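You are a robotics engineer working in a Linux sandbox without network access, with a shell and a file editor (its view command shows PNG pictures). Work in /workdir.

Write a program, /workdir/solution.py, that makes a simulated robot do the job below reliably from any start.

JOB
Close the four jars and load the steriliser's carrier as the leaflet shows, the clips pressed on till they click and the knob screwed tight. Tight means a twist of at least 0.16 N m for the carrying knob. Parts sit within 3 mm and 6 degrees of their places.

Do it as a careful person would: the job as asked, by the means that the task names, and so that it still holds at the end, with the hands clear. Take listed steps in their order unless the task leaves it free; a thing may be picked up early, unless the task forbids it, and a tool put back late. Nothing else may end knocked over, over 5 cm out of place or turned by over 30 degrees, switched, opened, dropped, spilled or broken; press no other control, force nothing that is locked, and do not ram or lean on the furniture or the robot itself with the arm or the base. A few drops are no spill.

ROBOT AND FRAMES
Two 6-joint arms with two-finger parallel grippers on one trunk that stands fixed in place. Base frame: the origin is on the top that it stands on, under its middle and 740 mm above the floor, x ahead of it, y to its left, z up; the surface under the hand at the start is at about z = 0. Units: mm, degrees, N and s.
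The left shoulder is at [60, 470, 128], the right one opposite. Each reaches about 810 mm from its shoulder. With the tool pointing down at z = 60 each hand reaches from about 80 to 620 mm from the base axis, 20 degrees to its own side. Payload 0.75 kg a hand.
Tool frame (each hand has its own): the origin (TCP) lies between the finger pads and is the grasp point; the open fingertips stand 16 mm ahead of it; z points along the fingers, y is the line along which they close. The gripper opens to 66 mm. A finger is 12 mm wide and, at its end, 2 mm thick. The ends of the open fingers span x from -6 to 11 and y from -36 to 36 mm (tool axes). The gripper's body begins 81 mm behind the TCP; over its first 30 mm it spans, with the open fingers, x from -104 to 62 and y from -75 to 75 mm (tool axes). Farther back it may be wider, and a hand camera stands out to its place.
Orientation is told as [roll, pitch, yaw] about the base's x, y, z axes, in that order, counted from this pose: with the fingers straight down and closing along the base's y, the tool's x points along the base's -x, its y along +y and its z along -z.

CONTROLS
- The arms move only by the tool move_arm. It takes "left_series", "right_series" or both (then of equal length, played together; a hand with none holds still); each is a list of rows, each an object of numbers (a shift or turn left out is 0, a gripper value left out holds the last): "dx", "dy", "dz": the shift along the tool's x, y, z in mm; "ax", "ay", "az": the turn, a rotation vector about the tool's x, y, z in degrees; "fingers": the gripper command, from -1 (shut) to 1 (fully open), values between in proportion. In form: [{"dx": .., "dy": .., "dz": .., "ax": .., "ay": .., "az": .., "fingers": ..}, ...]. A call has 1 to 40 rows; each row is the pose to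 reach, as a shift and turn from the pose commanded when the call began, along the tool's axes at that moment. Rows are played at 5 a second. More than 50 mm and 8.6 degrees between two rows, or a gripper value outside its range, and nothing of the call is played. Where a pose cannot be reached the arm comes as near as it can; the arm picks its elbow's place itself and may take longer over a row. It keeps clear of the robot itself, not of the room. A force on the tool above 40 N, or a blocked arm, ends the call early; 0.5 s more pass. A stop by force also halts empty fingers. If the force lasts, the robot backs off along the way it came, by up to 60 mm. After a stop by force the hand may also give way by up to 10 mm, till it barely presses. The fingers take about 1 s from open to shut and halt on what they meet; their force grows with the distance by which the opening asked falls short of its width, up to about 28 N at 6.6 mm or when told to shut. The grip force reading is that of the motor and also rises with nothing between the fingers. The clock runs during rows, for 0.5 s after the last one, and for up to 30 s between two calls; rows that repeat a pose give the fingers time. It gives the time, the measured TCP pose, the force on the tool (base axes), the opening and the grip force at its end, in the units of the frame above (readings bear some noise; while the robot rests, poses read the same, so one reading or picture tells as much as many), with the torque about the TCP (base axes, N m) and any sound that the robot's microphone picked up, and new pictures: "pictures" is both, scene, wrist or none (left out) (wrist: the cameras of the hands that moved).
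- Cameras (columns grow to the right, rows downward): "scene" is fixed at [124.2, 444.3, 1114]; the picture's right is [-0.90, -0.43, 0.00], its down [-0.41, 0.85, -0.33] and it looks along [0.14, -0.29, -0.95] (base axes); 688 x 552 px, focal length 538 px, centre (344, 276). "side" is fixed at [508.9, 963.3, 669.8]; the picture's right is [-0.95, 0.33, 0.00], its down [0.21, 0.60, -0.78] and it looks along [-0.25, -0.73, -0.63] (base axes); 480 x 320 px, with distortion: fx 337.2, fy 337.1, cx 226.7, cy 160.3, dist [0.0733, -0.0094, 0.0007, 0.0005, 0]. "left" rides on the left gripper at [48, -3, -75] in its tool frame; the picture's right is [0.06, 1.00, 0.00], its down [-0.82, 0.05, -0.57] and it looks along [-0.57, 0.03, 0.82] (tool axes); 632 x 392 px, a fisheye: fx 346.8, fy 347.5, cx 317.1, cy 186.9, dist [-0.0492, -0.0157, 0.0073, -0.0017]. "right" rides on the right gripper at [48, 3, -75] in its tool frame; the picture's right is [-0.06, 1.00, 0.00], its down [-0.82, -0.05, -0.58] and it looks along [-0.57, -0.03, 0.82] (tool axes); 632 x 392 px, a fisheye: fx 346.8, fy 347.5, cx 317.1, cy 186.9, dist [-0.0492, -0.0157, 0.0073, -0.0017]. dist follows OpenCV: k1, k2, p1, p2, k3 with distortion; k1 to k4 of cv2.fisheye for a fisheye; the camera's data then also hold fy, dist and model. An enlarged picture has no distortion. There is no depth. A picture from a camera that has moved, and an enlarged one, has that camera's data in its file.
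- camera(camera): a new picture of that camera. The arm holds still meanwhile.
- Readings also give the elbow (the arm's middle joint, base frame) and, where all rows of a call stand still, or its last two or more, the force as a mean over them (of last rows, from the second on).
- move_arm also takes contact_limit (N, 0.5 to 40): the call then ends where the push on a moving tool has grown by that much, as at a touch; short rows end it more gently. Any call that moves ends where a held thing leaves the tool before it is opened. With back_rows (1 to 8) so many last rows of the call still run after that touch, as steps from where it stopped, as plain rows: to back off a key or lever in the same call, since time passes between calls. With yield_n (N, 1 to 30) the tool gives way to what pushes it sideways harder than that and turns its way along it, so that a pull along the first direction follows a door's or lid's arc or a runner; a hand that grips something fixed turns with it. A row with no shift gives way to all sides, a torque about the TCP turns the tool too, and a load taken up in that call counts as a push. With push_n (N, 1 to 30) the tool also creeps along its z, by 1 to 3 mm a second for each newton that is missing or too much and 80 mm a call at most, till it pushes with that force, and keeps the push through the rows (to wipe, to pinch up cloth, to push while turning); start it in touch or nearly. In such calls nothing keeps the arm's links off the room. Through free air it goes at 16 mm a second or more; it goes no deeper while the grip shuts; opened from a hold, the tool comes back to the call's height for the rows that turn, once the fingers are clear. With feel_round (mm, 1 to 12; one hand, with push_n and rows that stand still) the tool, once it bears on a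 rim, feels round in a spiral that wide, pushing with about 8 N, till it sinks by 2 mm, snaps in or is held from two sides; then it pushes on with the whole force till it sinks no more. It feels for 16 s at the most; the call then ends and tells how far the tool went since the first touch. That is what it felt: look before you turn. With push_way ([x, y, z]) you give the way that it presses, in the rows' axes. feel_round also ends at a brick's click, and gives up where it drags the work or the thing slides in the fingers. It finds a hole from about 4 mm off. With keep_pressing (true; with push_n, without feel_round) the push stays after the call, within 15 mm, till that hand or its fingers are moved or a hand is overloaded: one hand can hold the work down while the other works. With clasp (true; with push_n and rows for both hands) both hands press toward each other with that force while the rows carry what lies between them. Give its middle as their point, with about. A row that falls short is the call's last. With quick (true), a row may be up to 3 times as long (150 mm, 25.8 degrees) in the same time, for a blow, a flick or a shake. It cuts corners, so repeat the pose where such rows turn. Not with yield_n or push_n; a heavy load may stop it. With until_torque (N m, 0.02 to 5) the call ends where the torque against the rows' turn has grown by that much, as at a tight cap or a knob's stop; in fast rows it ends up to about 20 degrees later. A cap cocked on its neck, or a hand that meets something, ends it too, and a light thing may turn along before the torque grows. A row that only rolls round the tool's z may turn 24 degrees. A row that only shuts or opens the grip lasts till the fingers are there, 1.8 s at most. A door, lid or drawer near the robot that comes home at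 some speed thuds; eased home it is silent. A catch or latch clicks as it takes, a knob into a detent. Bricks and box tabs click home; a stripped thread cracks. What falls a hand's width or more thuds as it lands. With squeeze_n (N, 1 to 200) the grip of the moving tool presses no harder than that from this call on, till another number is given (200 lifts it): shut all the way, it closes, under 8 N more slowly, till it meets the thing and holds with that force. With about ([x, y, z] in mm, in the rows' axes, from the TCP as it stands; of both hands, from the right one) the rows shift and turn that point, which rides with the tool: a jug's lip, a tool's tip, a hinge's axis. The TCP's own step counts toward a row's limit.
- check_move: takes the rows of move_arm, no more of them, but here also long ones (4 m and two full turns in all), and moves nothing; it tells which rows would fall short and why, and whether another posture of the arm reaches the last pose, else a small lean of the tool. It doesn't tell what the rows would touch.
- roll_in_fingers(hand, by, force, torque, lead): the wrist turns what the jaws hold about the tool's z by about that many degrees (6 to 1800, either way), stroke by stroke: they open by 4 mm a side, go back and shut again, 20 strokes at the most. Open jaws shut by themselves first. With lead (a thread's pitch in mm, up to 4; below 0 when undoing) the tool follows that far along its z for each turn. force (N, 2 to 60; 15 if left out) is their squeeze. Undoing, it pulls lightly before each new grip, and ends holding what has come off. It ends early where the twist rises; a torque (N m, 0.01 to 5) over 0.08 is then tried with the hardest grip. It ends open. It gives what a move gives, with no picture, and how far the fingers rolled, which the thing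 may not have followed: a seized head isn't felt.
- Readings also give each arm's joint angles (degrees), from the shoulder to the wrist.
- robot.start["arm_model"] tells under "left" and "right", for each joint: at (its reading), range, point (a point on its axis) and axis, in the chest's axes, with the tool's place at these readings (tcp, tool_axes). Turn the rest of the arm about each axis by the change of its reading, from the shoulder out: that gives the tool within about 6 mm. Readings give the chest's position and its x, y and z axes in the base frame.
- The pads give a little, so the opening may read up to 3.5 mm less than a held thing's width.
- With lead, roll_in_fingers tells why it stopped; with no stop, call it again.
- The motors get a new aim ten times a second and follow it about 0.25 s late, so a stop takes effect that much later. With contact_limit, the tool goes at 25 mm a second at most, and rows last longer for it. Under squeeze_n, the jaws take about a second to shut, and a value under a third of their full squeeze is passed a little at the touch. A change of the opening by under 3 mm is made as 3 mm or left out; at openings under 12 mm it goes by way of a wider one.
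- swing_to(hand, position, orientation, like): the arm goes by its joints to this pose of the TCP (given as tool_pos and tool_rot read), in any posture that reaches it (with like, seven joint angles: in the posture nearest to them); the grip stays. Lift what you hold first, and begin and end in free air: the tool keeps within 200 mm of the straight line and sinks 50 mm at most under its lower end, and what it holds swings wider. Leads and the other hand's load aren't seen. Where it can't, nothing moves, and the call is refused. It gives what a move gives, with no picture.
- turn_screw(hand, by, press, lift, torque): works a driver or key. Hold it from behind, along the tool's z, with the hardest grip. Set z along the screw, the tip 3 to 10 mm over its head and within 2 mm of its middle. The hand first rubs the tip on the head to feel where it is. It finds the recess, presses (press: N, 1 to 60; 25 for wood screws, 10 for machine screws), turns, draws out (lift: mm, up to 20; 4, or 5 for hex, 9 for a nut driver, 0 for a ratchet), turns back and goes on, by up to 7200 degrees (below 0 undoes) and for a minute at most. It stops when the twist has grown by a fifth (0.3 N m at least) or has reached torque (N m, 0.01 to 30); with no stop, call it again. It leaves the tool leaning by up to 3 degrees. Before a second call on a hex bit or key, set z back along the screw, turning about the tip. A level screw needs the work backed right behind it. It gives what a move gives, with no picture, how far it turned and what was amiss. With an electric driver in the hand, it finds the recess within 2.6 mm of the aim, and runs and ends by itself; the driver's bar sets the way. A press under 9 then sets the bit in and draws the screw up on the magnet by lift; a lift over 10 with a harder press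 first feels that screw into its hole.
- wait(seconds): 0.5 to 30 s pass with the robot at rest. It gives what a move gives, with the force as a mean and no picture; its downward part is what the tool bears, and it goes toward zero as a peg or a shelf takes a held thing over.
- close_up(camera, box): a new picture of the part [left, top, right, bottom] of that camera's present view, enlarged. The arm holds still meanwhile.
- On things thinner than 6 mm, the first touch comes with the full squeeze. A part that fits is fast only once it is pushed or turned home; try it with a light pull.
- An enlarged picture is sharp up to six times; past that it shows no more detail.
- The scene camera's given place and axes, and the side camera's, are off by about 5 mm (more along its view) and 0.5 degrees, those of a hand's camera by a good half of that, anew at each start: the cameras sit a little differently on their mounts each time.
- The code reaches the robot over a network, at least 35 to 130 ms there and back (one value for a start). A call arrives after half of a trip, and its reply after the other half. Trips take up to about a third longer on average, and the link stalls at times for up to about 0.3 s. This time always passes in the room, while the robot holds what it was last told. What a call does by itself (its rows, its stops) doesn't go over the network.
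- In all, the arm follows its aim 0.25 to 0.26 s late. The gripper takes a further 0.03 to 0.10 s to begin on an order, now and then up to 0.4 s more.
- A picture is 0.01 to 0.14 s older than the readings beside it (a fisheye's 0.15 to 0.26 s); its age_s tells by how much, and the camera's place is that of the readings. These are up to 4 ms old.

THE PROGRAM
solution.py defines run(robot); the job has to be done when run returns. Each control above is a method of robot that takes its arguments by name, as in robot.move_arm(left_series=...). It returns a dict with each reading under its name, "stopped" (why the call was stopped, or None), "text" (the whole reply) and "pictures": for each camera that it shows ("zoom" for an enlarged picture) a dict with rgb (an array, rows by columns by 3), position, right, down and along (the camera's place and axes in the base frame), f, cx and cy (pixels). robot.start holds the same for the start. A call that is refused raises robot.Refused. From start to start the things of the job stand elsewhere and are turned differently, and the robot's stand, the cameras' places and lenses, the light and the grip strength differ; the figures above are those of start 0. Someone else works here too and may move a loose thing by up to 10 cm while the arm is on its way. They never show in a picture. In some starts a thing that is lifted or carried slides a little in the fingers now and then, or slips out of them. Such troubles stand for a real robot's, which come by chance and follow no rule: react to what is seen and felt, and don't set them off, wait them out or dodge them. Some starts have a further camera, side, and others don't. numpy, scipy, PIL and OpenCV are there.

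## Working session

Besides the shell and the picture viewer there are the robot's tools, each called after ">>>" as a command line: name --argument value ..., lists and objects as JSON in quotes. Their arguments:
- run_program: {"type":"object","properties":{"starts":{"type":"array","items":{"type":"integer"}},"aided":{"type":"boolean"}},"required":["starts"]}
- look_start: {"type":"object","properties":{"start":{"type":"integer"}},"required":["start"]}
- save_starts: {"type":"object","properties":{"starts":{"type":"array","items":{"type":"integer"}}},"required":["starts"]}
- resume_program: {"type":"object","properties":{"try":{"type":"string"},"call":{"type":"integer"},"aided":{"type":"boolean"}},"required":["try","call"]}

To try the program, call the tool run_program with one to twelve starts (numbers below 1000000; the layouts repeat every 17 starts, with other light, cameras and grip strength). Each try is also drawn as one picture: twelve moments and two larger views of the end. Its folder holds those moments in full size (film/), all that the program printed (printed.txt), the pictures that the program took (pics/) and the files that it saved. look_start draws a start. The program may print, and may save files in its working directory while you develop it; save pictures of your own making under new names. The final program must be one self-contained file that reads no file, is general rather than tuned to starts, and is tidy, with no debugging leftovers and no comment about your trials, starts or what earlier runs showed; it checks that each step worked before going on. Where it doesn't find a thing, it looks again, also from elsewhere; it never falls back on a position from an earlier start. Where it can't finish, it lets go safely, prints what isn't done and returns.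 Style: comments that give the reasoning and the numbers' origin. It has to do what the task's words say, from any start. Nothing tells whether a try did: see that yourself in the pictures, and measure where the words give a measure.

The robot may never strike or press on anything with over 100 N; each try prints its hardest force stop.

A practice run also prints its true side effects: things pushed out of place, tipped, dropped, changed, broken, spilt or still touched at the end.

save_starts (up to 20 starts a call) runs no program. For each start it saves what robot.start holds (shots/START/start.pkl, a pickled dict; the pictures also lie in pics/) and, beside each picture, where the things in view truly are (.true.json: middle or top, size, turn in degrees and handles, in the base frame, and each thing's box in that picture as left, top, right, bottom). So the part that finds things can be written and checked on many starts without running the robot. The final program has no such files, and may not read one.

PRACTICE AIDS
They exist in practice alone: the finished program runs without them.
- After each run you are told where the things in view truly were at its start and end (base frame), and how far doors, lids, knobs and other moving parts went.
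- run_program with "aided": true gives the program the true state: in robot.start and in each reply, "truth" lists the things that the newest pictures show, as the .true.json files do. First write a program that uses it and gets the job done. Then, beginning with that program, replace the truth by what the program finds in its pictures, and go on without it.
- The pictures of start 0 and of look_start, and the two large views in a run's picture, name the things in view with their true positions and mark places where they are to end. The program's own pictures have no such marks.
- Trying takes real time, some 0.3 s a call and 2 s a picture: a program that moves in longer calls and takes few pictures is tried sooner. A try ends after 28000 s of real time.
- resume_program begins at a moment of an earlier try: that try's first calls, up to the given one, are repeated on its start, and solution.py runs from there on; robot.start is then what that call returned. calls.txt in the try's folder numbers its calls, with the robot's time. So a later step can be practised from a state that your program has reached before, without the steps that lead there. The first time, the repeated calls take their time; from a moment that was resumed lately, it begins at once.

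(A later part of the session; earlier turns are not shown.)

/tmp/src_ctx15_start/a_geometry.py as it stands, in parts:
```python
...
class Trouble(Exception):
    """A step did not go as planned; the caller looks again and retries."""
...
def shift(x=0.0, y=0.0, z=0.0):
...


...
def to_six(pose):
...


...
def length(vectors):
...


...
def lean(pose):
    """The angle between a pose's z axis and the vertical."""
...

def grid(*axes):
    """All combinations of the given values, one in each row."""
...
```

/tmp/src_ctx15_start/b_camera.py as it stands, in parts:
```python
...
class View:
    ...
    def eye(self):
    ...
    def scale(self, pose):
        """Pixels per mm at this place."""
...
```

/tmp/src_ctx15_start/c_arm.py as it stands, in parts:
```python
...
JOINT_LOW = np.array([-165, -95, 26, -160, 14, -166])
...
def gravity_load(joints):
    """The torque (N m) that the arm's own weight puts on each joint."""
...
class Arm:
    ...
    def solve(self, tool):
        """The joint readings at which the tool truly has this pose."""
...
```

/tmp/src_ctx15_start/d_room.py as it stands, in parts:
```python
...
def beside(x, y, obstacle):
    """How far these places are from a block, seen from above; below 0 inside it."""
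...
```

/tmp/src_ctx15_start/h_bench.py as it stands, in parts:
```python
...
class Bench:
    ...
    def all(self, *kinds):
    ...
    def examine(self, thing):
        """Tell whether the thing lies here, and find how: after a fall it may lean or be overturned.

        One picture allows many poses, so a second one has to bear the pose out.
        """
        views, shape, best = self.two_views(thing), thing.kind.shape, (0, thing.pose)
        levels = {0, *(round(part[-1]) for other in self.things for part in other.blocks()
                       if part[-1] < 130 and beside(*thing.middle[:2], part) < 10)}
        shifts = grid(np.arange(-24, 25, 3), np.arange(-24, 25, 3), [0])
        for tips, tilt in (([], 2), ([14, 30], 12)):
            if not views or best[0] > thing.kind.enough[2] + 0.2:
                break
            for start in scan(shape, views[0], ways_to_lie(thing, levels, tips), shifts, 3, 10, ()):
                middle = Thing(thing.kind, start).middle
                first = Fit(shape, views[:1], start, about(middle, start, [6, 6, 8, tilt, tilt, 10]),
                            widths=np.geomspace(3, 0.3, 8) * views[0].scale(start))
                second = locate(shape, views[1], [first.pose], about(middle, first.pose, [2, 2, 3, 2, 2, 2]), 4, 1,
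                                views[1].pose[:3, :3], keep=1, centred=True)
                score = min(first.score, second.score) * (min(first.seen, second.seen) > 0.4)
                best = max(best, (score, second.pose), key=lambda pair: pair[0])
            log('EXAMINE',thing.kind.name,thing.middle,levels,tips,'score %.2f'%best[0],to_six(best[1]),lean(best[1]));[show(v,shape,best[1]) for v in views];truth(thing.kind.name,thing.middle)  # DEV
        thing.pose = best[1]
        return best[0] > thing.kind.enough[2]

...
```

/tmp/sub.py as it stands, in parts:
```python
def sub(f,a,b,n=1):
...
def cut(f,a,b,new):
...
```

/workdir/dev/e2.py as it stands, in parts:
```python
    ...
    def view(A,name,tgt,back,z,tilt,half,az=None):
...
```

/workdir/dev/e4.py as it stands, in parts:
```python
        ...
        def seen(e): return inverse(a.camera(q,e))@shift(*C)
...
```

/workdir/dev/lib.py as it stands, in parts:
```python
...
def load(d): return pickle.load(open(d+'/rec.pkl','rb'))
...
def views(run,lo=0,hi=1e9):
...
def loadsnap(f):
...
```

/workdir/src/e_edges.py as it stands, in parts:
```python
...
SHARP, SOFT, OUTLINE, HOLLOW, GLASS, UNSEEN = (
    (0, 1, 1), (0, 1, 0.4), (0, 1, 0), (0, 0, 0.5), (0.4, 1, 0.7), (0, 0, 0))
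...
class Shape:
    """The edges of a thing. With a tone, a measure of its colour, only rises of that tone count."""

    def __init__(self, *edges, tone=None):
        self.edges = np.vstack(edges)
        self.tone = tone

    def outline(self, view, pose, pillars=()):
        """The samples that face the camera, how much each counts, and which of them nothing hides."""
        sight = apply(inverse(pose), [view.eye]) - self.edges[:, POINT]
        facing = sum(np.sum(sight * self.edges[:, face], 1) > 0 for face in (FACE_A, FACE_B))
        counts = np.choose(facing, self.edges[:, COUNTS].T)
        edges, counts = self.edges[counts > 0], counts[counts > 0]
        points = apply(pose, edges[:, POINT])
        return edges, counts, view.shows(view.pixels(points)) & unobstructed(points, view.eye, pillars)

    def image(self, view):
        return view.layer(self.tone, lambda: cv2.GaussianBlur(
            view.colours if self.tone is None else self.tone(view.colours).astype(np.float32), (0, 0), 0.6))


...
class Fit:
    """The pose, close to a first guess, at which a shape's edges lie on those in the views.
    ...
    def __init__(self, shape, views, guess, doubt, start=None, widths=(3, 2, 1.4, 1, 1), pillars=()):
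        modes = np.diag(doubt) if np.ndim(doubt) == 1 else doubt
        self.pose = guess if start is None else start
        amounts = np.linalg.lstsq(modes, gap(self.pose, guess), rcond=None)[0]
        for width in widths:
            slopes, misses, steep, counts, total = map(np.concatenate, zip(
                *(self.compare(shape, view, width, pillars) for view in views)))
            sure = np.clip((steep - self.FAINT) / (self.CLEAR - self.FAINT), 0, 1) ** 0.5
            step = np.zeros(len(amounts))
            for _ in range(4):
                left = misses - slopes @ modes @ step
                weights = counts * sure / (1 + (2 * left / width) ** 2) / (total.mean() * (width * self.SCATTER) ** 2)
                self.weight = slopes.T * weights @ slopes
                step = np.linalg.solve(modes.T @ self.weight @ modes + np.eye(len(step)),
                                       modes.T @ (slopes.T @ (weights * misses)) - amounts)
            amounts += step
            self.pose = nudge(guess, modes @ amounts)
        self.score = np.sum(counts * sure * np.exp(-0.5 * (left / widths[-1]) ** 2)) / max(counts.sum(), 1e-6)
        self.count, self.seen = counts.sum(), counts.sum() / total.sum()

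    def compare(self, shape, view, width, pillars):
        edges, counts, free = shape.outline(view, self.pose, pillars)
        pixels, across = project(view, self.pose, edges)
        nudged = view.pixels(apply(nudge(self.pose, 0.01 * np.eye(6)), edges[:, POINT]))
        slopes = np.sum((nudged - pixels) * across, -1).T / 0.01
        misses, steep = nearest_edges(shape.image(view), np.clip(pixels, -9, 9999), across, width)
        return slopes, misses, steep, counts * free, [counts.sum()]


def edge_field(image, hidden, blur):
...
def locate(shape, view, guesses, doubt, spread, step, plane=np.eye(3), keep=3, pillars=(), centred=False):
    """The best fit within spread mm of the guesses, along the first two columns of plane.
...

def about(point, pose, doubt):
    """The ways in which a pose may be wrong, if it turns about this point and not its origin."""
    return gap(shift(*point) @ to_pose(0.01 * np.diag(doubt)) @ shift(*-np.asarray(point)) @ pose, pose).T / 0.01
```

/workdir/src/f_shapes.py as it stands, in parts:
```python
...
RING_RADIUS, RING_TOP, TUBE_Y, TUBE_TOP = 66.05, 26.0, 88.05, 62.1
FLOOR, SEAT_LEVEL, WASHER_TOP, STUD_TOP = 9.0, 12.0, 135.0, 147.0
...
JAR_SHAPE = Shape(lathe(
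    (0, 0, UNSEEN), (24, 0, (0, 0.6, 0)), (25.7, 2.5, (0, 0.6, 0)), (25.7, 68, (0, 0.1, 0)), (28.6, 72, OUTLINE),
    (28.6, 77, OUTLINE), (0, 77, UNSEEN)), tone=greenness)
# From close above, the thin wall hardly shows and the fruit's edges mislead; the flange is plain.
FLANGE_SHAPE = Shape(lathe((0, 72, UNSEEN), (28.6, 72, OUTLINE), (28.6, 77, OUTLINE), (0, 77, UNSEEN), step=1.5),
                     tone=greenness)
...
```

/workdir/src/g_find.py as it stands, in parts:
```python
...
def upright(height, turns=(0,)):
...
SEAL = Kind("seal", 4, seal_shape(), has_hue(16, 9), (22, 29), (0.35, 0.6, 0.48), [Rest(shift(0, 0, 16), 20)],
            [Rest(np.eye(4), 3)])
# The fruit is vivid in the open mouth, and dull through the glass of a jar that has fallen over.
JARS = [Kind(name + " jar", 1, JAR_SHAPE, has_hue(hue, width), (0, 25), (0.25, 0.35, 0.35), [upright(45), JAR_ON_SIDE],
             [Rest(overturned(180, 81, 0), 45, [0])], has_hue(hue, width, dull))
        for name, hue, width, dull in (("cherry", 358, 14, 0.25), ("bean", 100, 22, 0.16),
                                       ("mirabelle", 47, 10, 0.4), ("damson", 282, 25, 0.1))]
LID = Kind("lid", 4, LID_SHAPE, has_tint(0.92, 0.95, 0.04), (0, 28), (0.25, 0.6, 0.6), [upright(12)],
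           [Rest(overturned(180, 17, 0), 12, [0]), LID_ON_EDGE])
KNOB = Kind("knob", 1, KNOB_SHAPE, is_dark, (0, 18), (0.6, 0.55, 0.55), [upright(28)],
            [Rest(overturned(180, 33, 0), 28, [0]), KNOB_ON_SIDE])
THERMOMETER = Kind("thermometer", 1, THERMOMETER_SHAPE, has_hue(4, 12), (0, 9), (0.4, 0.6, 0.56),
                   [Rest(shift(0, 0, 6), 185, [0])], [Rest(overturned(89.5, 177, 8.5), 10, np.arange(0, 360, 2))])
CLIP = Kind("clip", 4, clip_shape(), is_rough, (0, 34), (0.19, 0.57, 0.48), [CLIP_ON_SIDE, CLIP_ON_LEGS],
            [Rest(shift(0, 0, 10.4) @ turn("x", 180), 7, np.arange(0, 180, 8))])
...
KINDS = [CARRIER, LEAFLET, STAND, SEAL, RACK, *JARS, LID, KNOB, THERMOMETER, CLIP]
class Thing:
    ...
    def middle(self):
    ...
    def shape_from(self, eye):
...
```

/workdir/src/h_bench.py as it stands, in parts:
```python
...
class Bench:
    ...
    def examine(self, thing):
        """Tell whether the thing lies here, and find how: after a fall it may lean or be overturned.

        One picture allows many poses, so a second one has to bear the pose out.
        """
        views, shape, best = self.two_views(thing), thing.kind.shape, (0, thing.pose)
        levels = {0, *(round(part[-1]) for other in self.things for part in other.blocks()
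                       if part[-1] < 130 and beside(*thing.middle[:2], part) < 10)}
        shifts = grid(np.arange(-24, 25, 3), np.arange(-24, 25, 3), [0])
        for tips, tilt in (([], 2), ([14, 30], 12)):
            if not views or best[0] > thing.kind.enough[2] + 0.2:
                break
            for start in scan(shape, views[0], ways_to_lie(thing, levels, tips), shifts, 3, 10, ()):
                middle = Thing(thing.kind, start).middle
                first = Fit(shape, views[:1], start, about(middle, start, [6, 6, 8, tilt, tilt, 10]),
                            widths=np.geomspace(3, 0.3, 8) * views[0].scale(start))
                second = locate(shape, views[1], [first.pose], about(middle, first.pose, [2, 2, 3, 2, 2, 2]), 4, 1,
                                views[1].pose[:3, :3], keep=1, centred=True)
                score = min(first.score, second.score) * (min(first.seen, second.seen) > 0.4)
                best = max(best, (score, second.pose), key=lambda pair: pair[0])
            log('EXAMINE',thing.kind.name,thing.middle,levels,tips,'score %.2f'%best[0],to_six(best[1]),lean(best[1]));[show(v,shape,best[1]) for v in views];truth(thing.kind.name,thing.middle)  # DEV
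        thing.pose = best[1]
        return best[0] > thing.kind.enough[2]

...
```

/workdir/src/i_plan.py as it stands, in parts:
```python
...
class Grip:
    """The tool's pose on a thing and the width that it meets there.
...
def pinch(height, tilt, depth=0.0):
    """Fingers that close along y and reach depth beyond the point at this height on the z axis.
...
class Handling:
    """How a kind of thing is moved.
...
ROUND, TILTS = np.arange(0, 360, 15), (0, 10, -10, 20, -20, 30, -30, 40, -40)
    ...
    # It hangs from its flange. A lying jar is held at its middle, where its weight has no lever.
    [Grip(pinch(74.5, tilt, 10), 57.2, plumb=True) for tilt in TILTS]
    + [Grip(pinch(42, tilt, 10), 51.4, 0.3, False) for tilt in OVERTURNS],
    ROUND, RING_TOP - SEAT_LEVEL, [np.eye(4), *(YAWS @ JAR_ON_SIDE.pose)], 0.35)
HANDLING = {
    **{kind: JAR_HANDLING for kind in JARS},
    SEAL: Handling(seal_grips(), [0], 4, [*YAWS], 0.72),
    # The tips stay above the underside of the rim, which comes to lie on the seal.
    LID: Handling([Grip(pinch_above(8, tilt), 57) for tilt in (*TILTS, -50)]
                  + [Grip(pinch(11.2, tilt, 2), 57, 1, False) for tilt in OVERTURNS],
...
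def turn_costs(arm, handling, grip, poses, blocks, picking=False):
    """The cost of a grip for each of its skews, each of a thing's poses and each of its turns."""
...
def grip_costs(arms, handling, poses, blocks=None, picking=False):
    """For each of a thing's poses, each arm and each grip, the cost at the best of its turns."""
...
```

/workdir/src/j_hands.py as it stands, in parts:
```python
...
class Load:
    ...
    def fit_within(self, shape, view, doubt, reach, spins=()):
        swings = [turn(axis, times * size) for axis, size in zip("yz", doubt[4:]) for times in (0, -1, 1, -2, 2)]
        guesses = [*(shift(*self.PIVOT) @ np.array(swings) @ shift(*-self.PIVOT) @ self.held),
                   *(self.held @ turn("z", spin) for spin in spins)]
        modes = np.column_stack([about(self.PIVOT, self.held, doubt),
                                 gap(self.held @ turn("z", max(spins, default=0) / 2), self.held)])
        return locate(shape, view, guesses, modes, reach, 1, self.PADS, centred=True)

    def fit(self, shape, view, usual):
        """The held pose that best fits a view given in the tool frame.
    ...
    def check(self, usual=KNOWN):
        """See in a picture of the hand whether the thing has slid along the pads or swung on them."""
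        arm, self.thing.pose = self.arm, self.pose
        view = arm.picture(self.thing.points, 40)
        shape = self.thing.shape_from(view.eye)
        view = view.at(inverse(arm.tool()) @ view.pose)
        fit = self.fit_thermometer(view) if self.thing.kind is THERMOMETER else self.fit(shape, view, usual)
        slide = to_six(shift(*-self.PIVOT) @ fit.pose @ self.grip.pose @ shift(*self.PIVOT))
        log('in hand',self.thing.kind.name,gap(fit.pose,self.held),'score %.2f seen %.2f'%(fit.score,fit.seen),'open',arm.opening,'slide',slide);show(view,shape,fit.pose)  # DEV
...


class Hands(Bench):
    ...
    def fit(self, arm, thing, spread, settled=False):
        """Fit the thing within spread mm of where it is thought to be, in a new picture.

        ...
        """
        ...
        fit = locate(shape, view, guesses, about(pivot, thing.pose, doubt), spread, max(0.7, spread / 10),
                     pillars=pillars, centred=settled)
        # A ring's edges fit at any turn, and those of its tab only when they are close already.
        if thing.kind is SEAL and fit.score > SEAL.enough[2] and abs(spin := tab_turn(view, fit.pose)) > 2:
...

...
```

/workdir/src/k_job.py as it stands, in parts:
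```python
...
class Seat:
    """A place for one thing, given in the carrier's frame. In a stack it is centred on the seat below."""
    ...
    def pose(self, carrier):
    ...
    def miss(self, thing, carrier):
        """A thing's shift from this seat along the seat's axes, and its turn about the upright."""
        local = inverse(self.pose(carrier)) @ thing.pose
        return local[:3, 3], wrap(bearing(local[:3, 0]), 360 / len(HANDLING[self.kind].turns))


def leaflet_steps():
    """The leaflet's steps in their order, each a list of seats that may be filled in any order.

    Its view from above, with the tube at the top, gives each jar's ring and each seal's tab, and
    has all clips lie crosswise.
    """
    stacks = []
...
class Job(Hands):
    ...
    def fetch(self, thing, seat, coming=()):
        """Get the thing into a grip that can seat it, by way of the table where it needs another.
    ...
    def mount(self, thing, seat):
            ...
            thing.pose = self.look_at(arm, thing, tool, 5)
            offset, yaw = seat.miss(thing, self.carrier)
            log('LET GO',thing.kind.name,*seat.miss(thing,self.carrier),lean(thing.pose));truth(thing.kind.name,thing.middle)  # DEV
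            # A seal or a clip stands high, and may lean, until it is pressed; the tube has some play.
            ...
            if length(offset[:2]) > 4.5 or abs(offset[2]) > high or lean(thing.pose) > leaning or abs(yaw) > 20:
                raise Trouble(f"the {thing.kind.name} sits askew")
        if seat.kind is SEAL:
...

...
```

```bash
cd /workdir; cat > /tmp/t22.py <<'EOF'
exec(open('/workdir/dev/lib.py').read())
def log(*a): pass
from multiprocessing import Pool
if len(sys.argv)>1: exec(open(sys.argv[1]).read())
first={}
for r in sorted(glob.glob('runs/03[7-9]_*')+glob.glob('runs/040_*'))[::-1]:
    s=sorted(glob.glob(r+'/s*.snap'))
    n=int(r.split('start')[1])
    if s and int(s[0][-9:-5])<110 and n%17 not in first: first[n%17]=s[0]
order=[JARS,[SEAL],[LID],[CLIP],[KNOB]]
def one(lay):
    job=loadsnap(first[lay]);out=[]
    for k,kinds in enumerate(order):
        gone=[t for ks in order[:k] for t in job.all(*ks)]
        seated=[p for st in job.steps[:k] for s in st for p in Thing(s.kind,s.pose(job.carrier)).blocks()]
        for t in job.all(*kinds):
            if t.kind is SEAL: continue
            blocks=job.blocks(t,*gone)+seated
            P=[]
            for d in (55,85):
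                for a in range(0,360,30):
                    p=shift(d*np.cos(np.radians(a)),d*np.sin(np.radians(a)))@t.pose
                    m=Thing(t.kind,p).middle
                    if m[0]<735 and beside(m[0],m[1],np.array(job.blocks(t)).T).min()>38: P.append(p)
            if not P: continue
            P=np.array(P)
            c=grip_costs(job.arms,HANDLING[t.kind],P,blocks,picking=True).min((1,2))
            for p,x in zip(P,c):
                m=Thing(t.kind,p).middle
                out.append((lay,t.kind.name,t.middle[:2].round(),m[:2].round(),round(min(length(m[:2]-[60,s]) for s in (470,-470))),x))
    return out
with Pool(2) as Pl: R=sum(Pl.map(one,sorted(first),1),[])
print(sorted(first),len(R))
import collections
for name in ('jar','lid','clip','knob'):
    S=[r for r in R if name in r[1]];B=[r for r in S if not np.isfinite(r[5])]
    print(name,len(S),len(B))
    for r in B: print('   ',*r[:5])
EOF
time python3 /tmp/t22.py
```

```text
[0, 1, 2, 3, 4, 5, 6, 7, 8, 9, 10, 11, 12, 13, 14, 15, 16] 3812
jar 1179 10
    4 damson jar [640. -14.] [695. -14.] 782
    4 damson jar [640. -14.] [688.  14.] 776
    4 damson jar [640. -14.] [688. -41.] 760
    4 damson jar [640. -14.] [725. -14.] 806
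    4 damson jar [640. -14.] [714.  29.] 789
    4 damson jar [640. -14.] [683.  60.] 745
    4 damson jar [640. -14.] [714. -56.] 774
    7 damson jar [593.  19.] [678.  19.] 765
    7 damson jar [593.  19.] [636. -55.] 710
    7 damson jar [593.  19.] [667. -24.] 753
lid 1165 4
    5 lid [621.  43.] [668.  16.] 759
    5 lid [621.  43.] [706.  43.] 774
    5 lid [621.  43.] [694.   1.] 789
    12 lid [535. -76.] [ 609. -118.] 652
clip 1191 67
    0 clip [556.  -5.] [641.  -5.] 745
    0 clip [556.  -5.] [630. -47.] 710
    2 clip [ 672. -155.] [ 727. -155.] 738
    2 clip [ 672. -155.] [ 617. -155.] 640
    2 clip [ 672. -155.] [ 720. -183.] 720
    2 clip [ 672. -155.] [715. -82.] 761
    2 clip [591. -50.] [591.   5.] 706
    2 clip [591. -50.] [564.  -2.] 688
    2 clip [591. -50.] [544. -77.] 623
    2 clip [591. -50.] [ 591. -105.] 645
    2 clip [591. -50.] [665.  -7.] 762
    2 clip [591. -50.] [ 549. -123.] 599
    3 clip [605.  -7.] [660.  -7.] 758
    3 clip [605.  -7.] [653.  21.] 744
    3 clip [605.  -7.] [653. -34.] 736
    3 clip [605.  -7.] [690.  -7.] 782
    3 clip [605.  -7.] [679.  36.] 756
    3 clip [605.  -7.] [562. -80.] 636
    3 clip [ 650. -113.] [ 735. -113.] 763
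    3 clip [ 650. -113.] [723. -70.] 774
    3 clip [ 650. -113.] [692. -39.] 765
    5 clip [601. -55.] [649. -82.] 705
    5 clip [601. -55.] [675. -12.] 767
    8 clip [607.  47.] [650. -27.] 738
    9 clip [650. -11.] [705. -11.] 791
    9 clip [650. -11.] [697.  17.] 782
    9 clip [650. -11.] [602. -38.] 693
    9 clip [650. -11.] [650. -66.] 715
    9 clip [650. -11.] [677. -59.] 742
    9 clip [650. -11.] [697. -38.] 770
    9 clip [650. -11.] [735. -11.] 816
    9 clip [650. -11.] [723.  32.] 795
    9 clip [650. -11.] [650. -96.] 698
    9 clip [650. -11.] [692. -85.] 740
    9 clip [650. -11.] [723. -53.] 783
    9 clip [625.  52.] [710.  52.] 773
    11 clip [632. -95.] [ 585. -123.] 629
    11 clip [632. -95.] [ 632. -150.] 656
    11 clip [632. -95.] [ 660. -143.] 683
    11 clip [632. -95.] [ 680. -123.] 711
    11 clip [632. -95.] [717. -95.] 757
    11 clip [632. -95.] [706. -53.] 769
    11 clip [632. -95.] [559. -53.] 650
    11 clip [632. -95.] [547. -95.] 615
    11 clip [632. -95.] [ 675. -169.] 685
    11 clip [632. -95.] [ 706. -138.] 727
    12 clip [605.  -0.] [660.  -0.] 762
    12 clip [605.  -0.] [652. -28.] 739
    12 clip [605.  -0.] [690.  -0.] 786
    12 clip [605.  -0.] [678.  42.] 752
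    12 clip [605.  -0.] [678. -43.] 752
    13 clip [ 655. -139.] [729. -96.] 766
    13 clip [ 655. -139.] [698. -65.] 756
    13 clip [606.   2.] [633.  49.] 711
    13 clip [606.   2.] [558.  29.] 665
    13 clip [606.   2.] [691.   2.] 786
    13 clip [606.   2.] [679.  44.] 752
    13 clip [606.   2.] [679. -41.] 754
    14 clip [594. -26.] [679. -26.] 761
    14 clip [594. -26.] [667.  16.] 758
    14 clip [594. -26.] [667. -69.] 728
    14 clip [ 673. -154.] [715. -80.] 763
    14 clip [ 673. -154.] [673. -69.] 733
    15 clip [ 696. -140.] [724. -93.] 763
    15 clip [ 696. -140.] [696. -55.] 759
    15 clip [ 574. -102.] [574. -47.] 666
    15 clip [ 574. -102.] [617. -28.] 711
knob 277 0
real	4m44.660s
user	8m39.745s
sys	0m8.385s
```

```bash
cd /workdir; cp -r src /tmp/src_ctx16_start; cat dev/sub.py; cat mk.sh; cat dev/cur.py; cat > /tmp/t23.py <<'EOF'
exec(open('/workdir/dev/lib.py').read())
def log(*a): print(*a)
job=loadsnap('runs/040_start259/s0248.snap')
t=job.all(JARS[3])[0];print(t.pose[:3,3])
blocks=job.blocks(t)
h=HANDLING[t.kind]
for height in (42,55,64,74.5):
  for depth in (10,4):
    for tilt in (30,40,50,60,70,80,90,-30,-40,-50,-60,-70,-80,-90):
        g=Grip(pinch(height,tilt,depth),51.4 if height<70 else 57.2,0.3,False)
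        hh=Handling([g],np.arange(0,360,5),14,[],0.3)
        for arm in job.arms:
            c=turn_costs(arm,hh,g,t.pose[None],blocks,True)[0,0]
            if np.isfinite(c.min()): print(height,depth,tilt,arm.side,c.min().round(2),np.arange(0,360,5)[np.isfinite(c)],gravity_load(arm.solve(t.pose@hh.turns[c.argmin()]@g.pose))[1].round(1))
EOF
python3 /tmp/t23.py
```

```text
def sub(f,a,b,n=1):
    f='/workdir/src/'+f
    s=open(f).read();assert s.count(a)>=1,(f,a);open(f,'w').write(s.replace(a,b) if n==0 else s.replace(a,b,n))
def cut(f,a,b,new):
    f='/workdir/src/'+f
    s=open(f).read();i=s.index(a);j=s.index(b,i) if b else len(s);open(f,'w').write(s[:i]+new+s[j:])
#!/bin/bash
cd /workdir; cat src/[a-z]_*.py dev/cur.py "$@" dev/rec.py > solution.py; python3 -c "import ast;ast.parse(open('solution.py').read())"
RESUME=[]
[677.4  -48.98   1.03]
```

```bash
cd /workdir; cat > /tmp/t23.py <<'EOF'
exec(open('/workdir/dev/lib.py').read())
def log(*a): print(*a)
job=loadsnap('runs/040_start259/s0248.snap')
t=job.all(JARS[3])[0];print(t.pose[:3,3])
h=HANDLING[t.kind]
def go(blocks,tag):
 print(tag)
 for height in (42,60,74.5):
  for depth in (10,2):
    for tilt in (30,40,50,60,70,80,90,-40,-50,-60,-70,-80,-90):
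        g=Grip(pinch(height,tilt,depth),51.4 if height<70 else 57.2,0.3,False)
        hh=Handling([g],np.arange(0,360,3),14,[],0.3)
        for arm in job.arms:
            c=turn_costs(arm,hh,g,t.pose[None],blocks,True)[0,0]
            if np.isfinite(c.min()): print(height,depth,tilt,arm.side,c.min().round(2),np.arange(0,360,3)[np.isfinite(c)][[0,-1]],gravity_load(arm.solve(t.pose@hh.turns[c.argmin()]@g.pose))[1].round(1))
go(job.blocks(t,*job.all(THERMOMETER)),'no thermometer')
JOINT_LOW[2]=16;JOINT_LOW[4]=3
go(job.blocks(t),'relaxed')
print(job.robot, open('/workdir/start0/pics/000_scene.json').read()[:100])
import pickle
S=pickle.load(open(sorted(glob.glob('shots/*/start.pkl'))[0],'rb'));print([(j['at'],j['range']) for j in S['arm_model']['right']['joints']] if 'joints' in S['arm_model']['right'] else S['arm_model']['right'])
EOF
python3 /tmp/t23.py | cut -c1-300 | head -90
```

```text
[677.4  -48.98   1.03]
no thermometer
42 10 -50 right 1.21 [63 66] 13.2
42 2 50 right 1.09 [228 237] 13.0
42 2 60 right 1.59 [219 228] 12.8
42 2 -50 right 0.99 [51 78] 13.0
60 10 50 right 1.14 [234 237] 13.1
60 10 60 right 1.3 [219 231] 13.0
60 10 -60 right 1.29 [42 87] 12.9
60 2 50 right 0.96 [228 261] 13.0
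60 2 60 right 1.18 [216 234] 12.8
60 2 -50 right 0.91 [54 75] 13.0
60 2 -60 right 1.19 [39 90] 12.9
60 2 -70 right 1.83 [33 36] 13.0
74.5 10 50 right 1.13 [237 237] 13.1
74.5 10 60 right 1.2 [219 234] 12.9
74.5 10 70 right 1.74 [216 225] 12.8
74.5 10 -60 right 1.16 [39 87] 12.9
74.5 10 -70 right 1.67 [36 93] 12.9
74.5 2 50 right 0.92 [231 258] 13.0
74.5 2 60 right 1.14 [216 273] 12.8
74.5 2 70 right 1.61 [213 231] 12.8
74.5 2 -50 right 0.96 [57 69] 13.0
74.5 2 -60 right 1.12 [36 90] 12.8
74.5 2 -70 right 1.52 [33 96] 12.8
74.5 2 -80 right 2.29 [33 33] 12.9
relaxed
None {"position": [124.2, 444.3, 1114.0], "right": [-0.9017, -0.4323, 0.0], "down": [-0.4088, 0.8527, -0.
{'at': [53.27, 24.38, 0.0, 52.84, 0.01, 103.79, 53.0], 'range': [[-175.0, 175.0], [-104.0, 70.0], [0.0, 0.0], [2.0, 178.0], [-175.0, 175.0], [-105.0, 126.0], [-175.0, 175.0]], 'point': [[60.0, -470.0, -48.0], [60.0, -470.0, 0.0], [60.0, -470.0, 0.0], [166.5, -327.3, 248.7], [283.1, -170.9, 292.9], [
```

```bash
cd /workdir; cat > /tmp/e1.py <<'EOF'
exec(open('/workdir/dev/sub.py').read())
sub('e_edges.py','''def about(point, pose, doubt):''','''def with_plain_edges(fit, shape, view, pillars=()):
    """The mean of a fit's score and of the score that edges of any colour give at the same pose."""
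    width = max(1.0, 0.3 * view.scale(fit.pose))
    plain = Fit(Shape(shape.edges), [view], fit.pose, [0.25] * 6, widths=(2 * width, width, width), pillars=pillars)
    return (fit.score + plain.score) / 2


def about(point, pose, doubt):''')
sub('j_hands.py','''        # A ring's edges fit at any turn,''','''        if thing.kind in JARS:      # its glass shows no greener in front of the beans, or round the damsons
            fit.score = with_plain_edges(fit, shape, view, pillars)
        # A ring's edges fit at any turn,''')
sub('j_hands.py','''        log('in hand',thing''' if 0 else '''        slide = to_six(shift(*-self.PIVOT)''','''        if self.thing.kind in JARS:
            fit.score = with_plain_edges(fit, shape, view)
        slide = to_six(shift(*-self.PIVOT)''')
sub('h_bench.py','''        shifts = grid(np.arange(-24, 25, 3)''','''        levels |= {SEAT_LEVEL} if RING_TOP in levels else set()
        shifts = grid(np.arange(-24, 25, 3)''')
sub('i_plan.py','''    [Grip(pinch(74.5, tilt, 10), 57.2, plumb=True) for tilt in TILTS]
''','''    [Grip(pinch(74.5, tilt, 10), 57.2, plumb=True) for tilt in TILTS]
    + [Grip(pinch(74.5, tilt, 4), 57.2, 0.6, False, plumb=True) for tilt in (55, -60, -70)]
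''')
EOF
python3 /tmp/e1.py; cat > /tmp/t24.py <<'EOF'
exec(open('/workdir/dev/lib.py').read())
def truth(*a): pass
job=loadsnap('runs/040_start262/s0238.snap')
t=job.all(JARS[3])[0];job.things.remove(t)
for lo in (251,303,406,444,500):
    V=[v for c,v,p,_ in views('040_start262',lo,lo)][:2]
    job.two_views=lambda thing:V
    th=Thing(t.kind,t.pose.copy())
    t0=time.time();print(job.examine(th),time.time()-t0)
    for v in V:
        for sh in (JAR_SHAPE,FLANGE_SHAPE):
            f=locate(sh,v,[t.pose],[2,2,2,1,1,1],4,1);print('  ',round(f.score,2),round(with_plain_edges(f,sh,v),2),round(f.seen,2),end=';')
        print(t.shape_from(v.eye) is FLANGE_SHAPE)
EOF
python3 /tmp/t24.py
```

```text
EXAMINE damson jar [360.3  -28.3   52.01] {0, 26, 12.0} [] score 0.32 [361.94 -28.79  13.68  -0.04   0.15  -1.89] 0.15403555411401498
EXAMINE damson jar [360.3  -28.3   52.01] {0, 26, 12.0} [14, 30] score 0.33 [362.25 -28.93  12.49  -0.04   0.22   6.05] 0.22688718880686123
False 6.274486780166626
   0.67 0.77 1.0;   0.82 0.87 1.0;True
   0.46 0.63 1.0;   0.56 0.73 1.0;True
EXAMINE damson jar [360.3  -28.3   52.01] {0, 26, 12.0} [] score 0.33 [362.26 -29.1   11.27  -0.     0.8   -4.09] 0.8006623247920361
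EXAMINE damson jar [360.3  -28.3   52.01] {0, 26, 12.0} [14, 30] score 0.35 [362.34 -29.11  11.26   0.13   0.66  -1.71] 0.6728782198264569
True 8.103524923324585
   0.66 0.75 0.93;   0.8 0.87 0.87;True
   0.42 0.6 1.0;   0.52 0.71 1.0;True
EXAMINE damson jar [360.3  -28.3   52.01] {0, 26, 12.0} [] score 0.47 [362.85 -28.91  12.2   -0.35  -0.93  -1.76] 0.9960105609022498
EXAMINE damson jar [360.3  -28.3   52.01] {0, 26, 12.0} [14, 30] score 0.47 [362.85 -28.91  12.2   -0.35  -0.93  -1.76] 0.9960105609022498
True 7.75444221496582
   0.65 0.76 1.0;   0.79 0.86 1.0;True
   0.47 0.63 1.0;   0.56 0.71 1.0;True
EXAMINE damson jar [360.3  -28.3   52.01] {0, 26, 12.0} [] score 0.38 [362.3  -28.63  11.55   0.86   0.15   0.16] 0.8701813820191694
EXAMINE damson jar [360.3  -28.3   52.01] {0, 26, 12.0} [14, 30] score 0.39 [362.31 -28.62  11.57   0.85   0.13   0.13] 0.8614830890914116
True 6.52774715423584
   0.66 0.75 0.95;   0.8 0.85 0.91;True
   0.45 0.63 1.0;   0.54 0.71 1.0;True
EXAMINE damson jar [360.3  -28.3   52.01] {0, 26, 12.0} [] score 0.36 [362.12 -27.89  16.88   0.21  -0.17  -3.62] 0.2706578378492621
EXAMINE damson jar [360.3  -28.3   52.01] {0, 26, 12.0} [14, 30] score 0.36 [362.12 -27.89  16.88   0.21  -0.17  -3.62] 0.2706578378492621
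True 6.465793132781982
   0.7 0.76 1.0;   0.78 0.83 1.0;True
   0.36 0.53 1.0;   0.41 0.64 1.0;True
```

```bash
cd /workdir; cp /tmp/src_ctx16_start/{e_edges,j_hands}.py src/; cat > /tmp/e2.py <<'EOF'
exec(open('/workdir/dev/sub.py').read())
sub('e_edges.py','''    """The edges of a thing. With a tone, a measure of its colour, only rises of that tone count."""

    def __init__(self, *edges, tone=None):
        self.edges = np.vstack(edges)
        self.tone = tone
''','''    """The edges of a thing. With a tone, a measure of its colour, only rises of that tone count.

    What lies behind a clear thing may outdo its tone.
    """

    def __init__(self, *edges, tone=None, clear=False):
        self.edges = np.vstack(edges)
        self.tone, self.clear = tone, clear
''')
sub('e_edges.py','''        self.count, self.seen = counts.sum(), counts.sum() / total.sum()

''','''        self.count, self.seen = counts.sum(), counts.sum() / total.sum()
        self.shape, self.views, self.widths, self.pillars = shape, views, widths, pillars

    def judged(self):
        """Once the tone has found a clear thing's pose, edges of any colour count for half of its score."""
        if self.shape.clear:
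            plain = Fit(Shape(self.shape.edges), self.views, self.pose, [0.25] * 6, None, self.widths[-4:], self.pillars)
            self.score = (self.score + plain.score) / 2
        return self

''')
sub('f_shapes.py','(0, 77, UNSEEN)), tone=greenness)','(0, 77, UNSEEN)), tone=greenness, clear=True)')
sub('f_shapes.py','''                     tone=greenness)''','''                     tone=greenness, clear=True)''')
sub('j_hands.py','''                     pillars=pillars, centred=settled)
''','''                     pillars=pillars, centred=settled).judged()
''')
sub('j_hands.py','''reach, 1, self.PADS, centred=True)
''','''reach, 1, self.PADS, centred=True).judged()
''')
sub('h_bench.py','score = min(first.score, second.score)','score = min(first.judged().score, second.judged().score)')
sub('g_find.py','(0.25, 0.35, 0.35), [upright(45)','(0.25, 0.35, 0.36), [upright(45)')
EOF
python3 /tmp/e2.py; sed -i 's/with_plain_edges(f,sh,v)/f.judged().score/' /tmp/t24.py; python3 /tmp/t24.py; grep -h "EXAMINE .* jar" runs/03[6-9]*/out.txt runs/040_start2{5,61,63,64,65,66,67,68,69}*/out.txt | cut -c1-150
```

```text
EXAMINE damson jar [360.3  -28.3   52.01] {0, 26, 12.0} [] score 0.44 [361.94 -28.79  13.68  -0.04   0.15  -1.89] 0.15403555411401498
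EXAMINE damson jar [360.3  -28.3   52.01] {0, 26, 12.0} [14, 30] score 0.47 [362.25 -28.93  12.49  -0.04   0.22   6.05] 0.22688718880686123
True 7.282724618911743
   0.67 0.77 1.0;   0.82 0.87 1.0;True
   0.46 0.63 1.0;   0.56 0.73 1.0;True
EXAMINE damson jar [360.3  -28.3   52.01] {0, 26, 12.0} [] score 0.52 [362.26 -29.1   11.27  -0.     0.8   -4.09] 0.8006623247920361
EXAMINE damson jar [360.3  -28.3   52.01] {0, 26, 12.0} [14, 30] score 0.53 [362.34 -29.11  11.26   0.13   0.66  -1.71] 0.6728782198264569
True 7.083343505859375
   0.66 0.75 0.93;   0.8 0.87 0.87;True
   0.42 0.6 1.0;   0.52 0.71 1.0;True
EXAMINE damson jar [360.3  -28.3   52.01] {0, 26, 12.0} [] score 0.62 [362.85 -28.91  12.2   -0.35  -0.93  -1.76] 0.9960105609022498
True 0.7989377975463867
   0.65 0.76 1.0;   0.79 0.86 1.0;True
   0.47 0.63 1.0;   0.56 0.71 1.0;True
EXAMINE damson jar [360.3  -28.3   52.01] {0, 26, 12.0} [] score 0.55 [362.3  -28.63  11.55   0.86   0.15   0.16] 0.8701813820191694
EXAMINE damson jar [360.3  -28.3   52.01] {0, 26, 12.0} [14, 30] score 0.55 [362.31 -28.62  11.57   0.85   0.13   0.13] 0.8614830890914116
True 7.703946113586426
   0.66 0.74 0.95;   0.8 0.85 0.91;True
   0.45 0.63 1.0;   0.54 0.71 1.0;True
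EXAMINE damson jar [360.3  -28.3   52.01] {0, 26, 12.0} [] score 0.46 [362.12 -27.89  16.88   0.21  -0.17  -3.62] 0.2706578378492621
EXAMINE damson jar [360.3  -28.3   52.01] {0, 26, 12.0} [14, 30] score 0.46 [361.98 -27.83  17.     0.3   -0.09  -3.45] 0.3106701681383122
True 7.336695432662964
   0.7 0.76 1.0;   0.78 0.83 1.0;True
   0.36 0.54 1.0;   0.41 0.64 1.0;True
[236] EXAMINE damson jar [244.28 209.66 149.3 ] {0} [] score 0.12 [256.15 190.41  22.81 -94.48  46.82  96.51] 88.76131633264801
[236] EXAMINE damson jar [244.28 209.66 149.3 ] {0} [14, 30] score 0.12 [ 253.58  224.4    44.84 -122.51   -7.19   93.7 ] 101.62048049069575
[118] EXAMINE mirabelle jar [472.27 413.28  38.5 ] {0} [] score 0.49 [473.14 406.33  72.31   4.61 179.21  -3.28] 177.78838871963566
[118] EXAMINE mirabelle jar [472.27 413.28  38.5 ] {0} [14, 30] score 0.49 [473.14 406.33  72.31   4.61 179.21  -3.28] 177.78838871963566
[226] EXAMINE mirabelle jar [471.62 414.07  38.5 ] {0} [] score 0.63 [472.31 412.79   0.47  -0.05  -0.14  -0.22] 0.14847244187798522
[178] EXAMINE bean jar [458.61 401.84  38.51] {0} [] score 0.44 [458.62 394.64  -2.51  -1.38   0.78   1.65] 1.5817358118724465
[178] EXAMINE bean jar [458.61 401.84  38.51] {0} [14, 30] score 0.45 [459.06 393.12  -2.83  -2.86  -0.05  -8.05] 2.8614599194983157
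[124] EXAMINE cherry jar [501.45 249.93  68.27] {0} [] score 0.24 [495.99 249.3   78.44   0.94 179.5   -2.27] 178.47324296775423
[124] EXAMINE cherry jar [501.45 249.93  68.27] {0} [14, 30] score 0.24 [495.99 249.3   78.44   0.94 179.5   -2.27] 178.47324296775423
[243] EXAMINE cherry jar [445.13 239.98  28.52] {0} [] score 0.16 [405.65 266.12  22.08  42.12  80.95 -43.2 ] 88.41016094986774
[243] EXAMINE cherry jar [445.13 239.98  28.52] {0} [14, 30] score 0.16 [405.65 266.12  22.08  42.12  80.95 -43.2 ] 88.41016094986774
[379] EXAMINE cherry jar [500.18 251.05  38.5 ] {0} [] score 0.57 [500.35 251.11   0.68   0.06  -0.44  -4.75] 0.4474806501736059
[155] EXAMINE cherry jar [117.84 265.23  38.51] {0} [] score 0.45 [118.24 264.6    0.09   0.01   0.03  -5.76] 0.02901943962874669
[155] EXAMINE cherry jar [117.84 265.23  38.51] {0} [14, 30] score 0.45 [118.24 264.6    0.09   0.01   0.03  -5.76] 0.02901943962874669
[196] EXAMINE mirabelle jar [453.53 531.4   28.45] {0} [] score 0.52 [454.99 493.21  23.22 -66.89  67.01  70.56] 86.88411216721165
[196] EXAMINE mirabelle jar [453.53 531.4   28.45] {0} [14, 30] score 0.54 [455.25 493.22  22.87 -67.    65.19  70.33] 85.89331846975439
[148] EXAMINE mirabelle jar [412.22 598.46  38.51] {0} [] score 0.39 [414.32 600.67  -0.56  -0.52   0.08  -0.39] 0.525641572851235
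[148] EXAMINE mirabelle jar [412.22 598.46  38.51] {0} [14, 30] score 0.41 [412.08 602.33  -0.55   0.8    1.93  -5.8 ] 2.0838945684298644
[110] EXAMINE damson jar [356.49 410.2   38.5 ] {0} [] score 0.62 [355.83 410.25   0.14  -0.18   0.25  -4.56] 0.30809317943861336
[118] EXAMINE mirabelle jar [402.6  363.48  28.41] {0} [] score 0.56 [410.86 405.59  27.13  74.14  64.39 -76.23] 88.60503101399165
[227] EXAMINE mirabelle jar [127.25 262.34  38.51] {0} [] score 0.44 [127.77 261.15   0.11  -0.41  -0.39  -8.25] 0.5618181011268434
[227] EXAMINE mirabelle jar [127.25 262.34  38.51] {0} [14, 30] score 0.44 [127.77 261.15   0.11  -0.41  -0.39  -8.25] 0.5618181011268434
[143] EXAMINE bean jar [143.2   16.    38.51] {0} [] score 0.54 [144.69  15.38  -0.2   -0.02  -0.35  -0.63] 0.34842715062667223
[143] EXAMINE bean jar [143.2   16.    38.51] {0} [14, 30] score 0.59 [144.27  15.2   -0.31  -0.22   0.04  -1.66] 0.22006067558711062
[245] EXAMINE bean jar [219.71  86.56  38.51] {0} [] score 0.45 [213.13  84.54   0.48  -0.98   2.66 -10.52] 2.828127573819863
[245] EXAMINE bean jar [219.71  86.56  38.51] {0} [14, 30] score 0.45 [213.13  84.54   0.48  -0.98   2.66 -10.52] 2.828127573819863
[120] EXAMINE mirabelle jar [469.75 465.04  28.46] {0} [] score 0.62 [458.2  427.08  26.27 -57.41  74.72  59.77] 88.59225419047944
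[263] EXAMINE damson jar [707.45 -45.92  28.51] {0} [] score 0.22 [694.69 -79.95  29.38 -72.23  64.44  74.9 ] 87.74527383670886
[263] EXAMINE damson jar [707.45 -45.92  28.51] {0} [14, 30] score 0.30 [703.81 -21.57  16.12  23.47 -24.     1.21] 33.57143647921189
[270] EXAMINE damson jar [677.17 -49.11  39.54] {0} [] score 0.64 [678.08 -48.85   0.91  -0.02   0.12   0.7 ] 0.11687995776640604
[279] EXAMINE damson jar [676.48 -48.68  38.5 ] {0} [] score 0.57 [678.17 -48.73   1.15   0.06  -0.54  -0.2 ] 0.5400638652131058
[288] EXAMINE damson jar [676.45 -48.71  38.5 ] {0} [] score 0.59 [678.05 -48.86   1.05  -0.07  -0.21   0.92] 0.21932962652624421
[124] EXAMINE damson jar [211.42 171.48  38.51] {0} [] score 0.59 [ 223.05  171.38   23.93 -120.78    8.11  126.12] 87.53659202503434
[110] EXAMINE mirabelle jar [392.09 541.77  38.51] {0} [] score 0.45 [395.57 546.15   1.22   2.3   -0.92  -2.3 ] 2.4761523245972543
[110] EXAMINE mirabelle jar [392.09 541.77  38.51] {0} [14, 30] score 0.57 [394.82 543.66  -0.03   0.73   0.03  -3.47] 0.7284733616656296
[113] EXAMINE bean jar [364.9  170.39  38.51] {0} [] score 0.43 [361.65 161.98  -2.9   -1.98   0.67 -10.55] 2.0892070642289307
[113] EXAMINE bean jar [364.9  170.39  38.51] {0} [14, 30] score 0.51 [362.12 162.56  -2.37  -1.95   0.53  -3.44] 2.018772644479136
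[147] EXAMINE mirabelle jar [190.18 307.33  38.5 ] {0} [] score 0.44 [190.15 306.56   0.01  -0.31  -0.44  -2.24] 0.5354957538354824
[147] EXAMINE mirabelle jar [190.18 307.33  38.5 ] {0} [14, 30] score 0.44 [190.15 306.56   0.01  -0.31  -0.44  -2.24] 0.5354957538354824
```

```bash
cd /workdir; cat > /tmp/t25.py <<'EOF'
exec(open('/workdir/dev/lib.py').read())
import re
from multiprocessing import Pool
def truth(*a): pass
LOG=[]
def log(*a): LOG.append(a)
what=sys.argv[1]
def job_(run):
    out=[]
    if not os.path.exists(f'/workdir/runs/{run}/views.pkl'): return out
    L=open(f'/workdir/runs/{run}/out.txt').read().splitlines();seen=set()
    for i,l in enumerate(L):
        e=re.match(r'\[(\d+)\] EXAMINE (.*?) \[([^\]]*)\].*score (\S+) \[([^\]]*)\]',l)
        if not e or what not in e[2] or e[1] in seen: continue
        seen.add(e[1]);call=int(e[1])
        if run=='040_start262' and call>450: continue
        snaps=[s for s in sorted(glob.glob(f'/workdir/runs/{run}/s*.snap')) if int(s[-9:-5])<=call]
        job=loadsnap(snaps[-1]);kind=[k for k in KINDS if k.name==e[2]][0]
        job.things=[t for t in job.things if t.kind is not kind]
        V=[v for c,v,p,_ in views(run,call,call)][:2]
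        job.two_views=lambda thing:V
        th=Thing(kind,np.eye(4));th.pose=shift(*(np.array(e[3].split(),float)-th.middle)[:2])
        ok=job.examine(th)
        out.append(f'{run} {call} {e[2]} old {e[4]} new {ok} {LOG[-1][5]} {th.middle.round()} lean {lean(th.pose):.0f} | {L[i+1][6:90] if "truth" in L[i+1] else ""}')
    return out
runs=sorted(os.path.basename(r) for r in glob.glob('/workdir/runs/03[7-9]_*')+glob.glob('/workdir/runs/04*_*'))
with Pool(2) as P:
    for o in P.imap(job_,runs):
        for l in o: print(l)
EOF
time python3 /tmp/t25.py jar
```

```text
037_start225 155 cherry jar old 0.45 new True score 0.60 [118. 265.  38.] lean 0 |    truth cherry jar [123.0, 264.0, 41.0] -82.0 0 [0.0, 81.0]
037_start231 196 mirabelle jar old 0.52 new True score 0.60 [455. 532.  27.] lean 87 |    truth mirabelle jar [457.0, 534.0, 27.0] 178.0 87 [-15.0, 69.0]
038_start238 148 mirabelle jar old 0.39 new True score 0.47 [414. 601.  38.] lean 2 |    truth mirabelle jar [407.0, 591.0, 41.0] 168.0 0 [0.0, 81.0]
038_start241 110 damson jar old 0.62 new True score 0.62 [356. 410.  39.] lean 0 |    truth damson jar [359.0, 420.0, 41.0] 164.0 0 [0.0, 81.0]
038_start242 118 mirabelle jar old 0.56 new True score 0.58 [403. 364.  26.] lean 86 |    truth mirabelle jar [401.0, 371.0, 27.0] 177.0 87 [-14.0, 68.0]
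038_start242 227 mirabelle jar old 0.44 new True score 0.44 [127. 262.  39.] lean 1 |    truth mirabelle jar [124.0, 266.0, 41.0] 104.0 0 [0.0, 81.0]
039_start253 143 bean jar old 0.54 new True score 0.63 [144.  15.  38.] lean 0 |    truth bean jar [149.0, 11.0, 41.0] 4.0 0 [0.0, 81.0]
039_start257 245 bean jar old 0.45 new True score 0.51 [216.  85.  39.] lean 3 |    truth bean jar [213.0, 91.0, 41.0] 117.0 0 [0.0, 81.0]
040_start259 120 mirabelle jar old 0.62 new True score 0.64 [469. 465.  28.] lean 89 |    truth mirabelle jar [470.0, 470.0, 27.0] 164.0 87 [-11.0, 65.0]
040_start259 263 damson jar old 0.22 new False score 0.30 [687. -39.  49.] lean 34 |    truth damson jar [679.0, -44.0, 41.0] -14.0 0 [0.0, 81.0]
040_start259 270 damson jar old 0.64 new True score 0.67 [678. -49.  39.] lean 0 |    truth damson jar [679.0, -44.0, 41.0] -14.0 0 [0.0, 81.0]
040_start259 279 damson jar old 0.57 new True score 0.65 [677. -49.  40.] lean 0 |    truth damson jar [679.0, -44.0, 41.0] -14.0 0 [0.0, 81.0]
040_start259 288 damson jar old 0.59 new True score 0.64 [678. -49.  40.] lean 0 |    truth damson jar [679.0, -44.0, 41.0] -14.0 0 [0.0, 81.0]
040_start261 124 damson jar old 0.59 new True score 0.65 [185. 178.  27.] lean 88 |    truth damson jar [200.0, 176.0, 27.0] 84.0 87 [-14.0, 68.0]
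040_start262 251 damson jar old 0.24 new True score 0.45 [362. -29.  52.] lean 0 |    truth damson jar [362.0, -32.0, 53.0] 141.0 0 [12.0, 93.0]
040_start262 303 damson jar old 0.26 new True score 0.52 [363. -29.  50.] lean 1 |    truth damson jar [362.0, -32.0, 53.0] 141.0 0 [12.0, 93.0]
040_start262 406 damson jar old 0.19 new True score 0.54 [363. -30.  50.] lean 1 |    truth damson jar [362.0, -32.0, 53.0] 141.0 0 [12.0, 93.0]
040_start262 444 damson jar old 0.30 new True score 0.56 [362. -30.  50.] lean 1 |    truth damson jar [362.0, -32.0, 53.0] 141.0 0 [12.0, 93.0]
040_start263 110 mirabelle jar old 0.45 new True score 0.50 [395. 543.  39.] lean 3 |    truth mirabelle jar [391.0, 546.0, 41.0] 97.0 0 [0.0, 81.0]
040_start266 113 bean jar old 0.43 new True score 0.45 [364. 168.  39.] lean 2 |    truth bean jar [357.0, 178.0, 41.0] -76.0 0 [0.0, 81.0]
040_start268 147 mirabelle jar old 0.44 new True score 0.48 [189. 307.  38.] lean 1 |    truth mirabelle jar [192.0, 315.0, 41.0] 84.0 0 [0.0, 81.0]
real	0m37.643s
user	0m58.669s
sys	0m1.132s
```

```bash
cd /workdir; cat > /tmp/e3.py <<'EOF'
exec(open('/workdir/dev/sub.py').read())
sub('j_hands.py','''reach, 1, self.PADS, centred=True).judged()
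''','''reach, 1, self.PADS, centred=True)
''')
sub('j_hands.py','else self.fit(shape, view, usual)\n','else self.fit(shape, view, usual).judged()\n')
sub('k_job.py','''360 / len(HANDLING[self.kind].turns))

''','''360 / len(HANDLING[self.kind].turns))

    def holds(self, thing, carrier):
        """A seal or a clip stands high, and may lean, until it is pressed; the tube has some play."""
        offset, yaw = self.miss(thing, carrier)
        high, leaning = (7, 9) if self.kind in (SEAL, CLIP, THERMOMETER) else (4.5, 3.5)
        return length(offset[:2]) < 4.5 and abs(offset[2]) < high and lean(thing.pose) < leaning and abs(yaw) < 20

''')
cut('k_job.py','''            offset, yaw = seat.miss(thing, self.carrier)
            log('LET GO\'''','''                raise Trouble(f"the {thing.kind.name} sits askew")''','''            log('LET GO',thing.kind.name,*seat.miss(thing,self.carrier),lean(thing.pose));truth(thing.kind.name,thing.middle)  # DEV
            if not seat.holds(thing, self.carrier):
''')
sub('k_job.py','''        if not self.load:
            self.fetch(thing, seat)
''','''        # What was lost from sight may have been found in its seat; then only pressed parts are set anew.
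        if not self.load and (seat.kind in (SEAL, CLIP) or not seat.holds(thing, self.carrier)):
            self.fetch(thing, seat)
''')
EOF
python3 /tmp/e3.py; sed -n '/def fill/,/seals and clips/p' src/k_job.py
```

```text
    def fill(self, thing, seat):
        # What was lost from sight may have been found in its seat; then only pressed parts are set anew.
        if not self.load and (seat.kind in (SEAL, CLIP) or not seat.holds(thing, self.carrier)):
            self.fetch(thing, seat)
        if self.load:
            self.mount(thing, seat)
        seat.thing = thing
        log('PLACED',thing.kind.name,*seat.miss(thing,self.carrier),lean(thing.pose),'t',max(a.reply['t'] for a in self.arms));truth(thing.kind.name,thing.middle);snap(self)  # DEV

    def mount(self, thing, seat):
        """Put the held thing into its seat, see that it sits true, and press it home if it needs that."""
        arm = self.load.arm
        tool = self.put_in(seat)
        self.let_go()
        if seat.kind is KNOB:
            thing.pose = shift(0, 0, THREAD) @ seat.pose(self.carrier)
        elif seat.kind is CLIP and "snap" in arm.heard:
            thing.pose = seat.pose(self.carrier)    # a soft one snaps on while it is lowered
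        else:
            drop = max(seat.miss(thing, self.carrier)[0][2] - 3, 0)     # what was let go above its seat has fallen in
            thing.pose = shift(0, 0, -drop) @ thing.pose
            thing.pose = self.look_at(arm, thing, tool, 5)
            log('LET GO',thing.kind.name,*seat.miss(thing,self.carrier),lean(thing.pose));truth(thing.kind.name,thing.middle)  # DEV
            if not seat.holds(thing, self.carrier):
                raise Trouble(f"the {thing.kind.name} sits askew")
        if seat.kind is SEAL:
            self.press_seal(arm, thing, seat, tool)
        if seat.kind is CLIP and "snap" not in arm.heard:
            self.press_clip(arm, thing, seat, tool)

    # ----- seals and clips
```

```bash
cd /workdir
./mk.sh; df -h /workdir | tail -1; du -sh runs
```

```text
/dev/vda        252G   25G   57G  31% /
23G	runs
```

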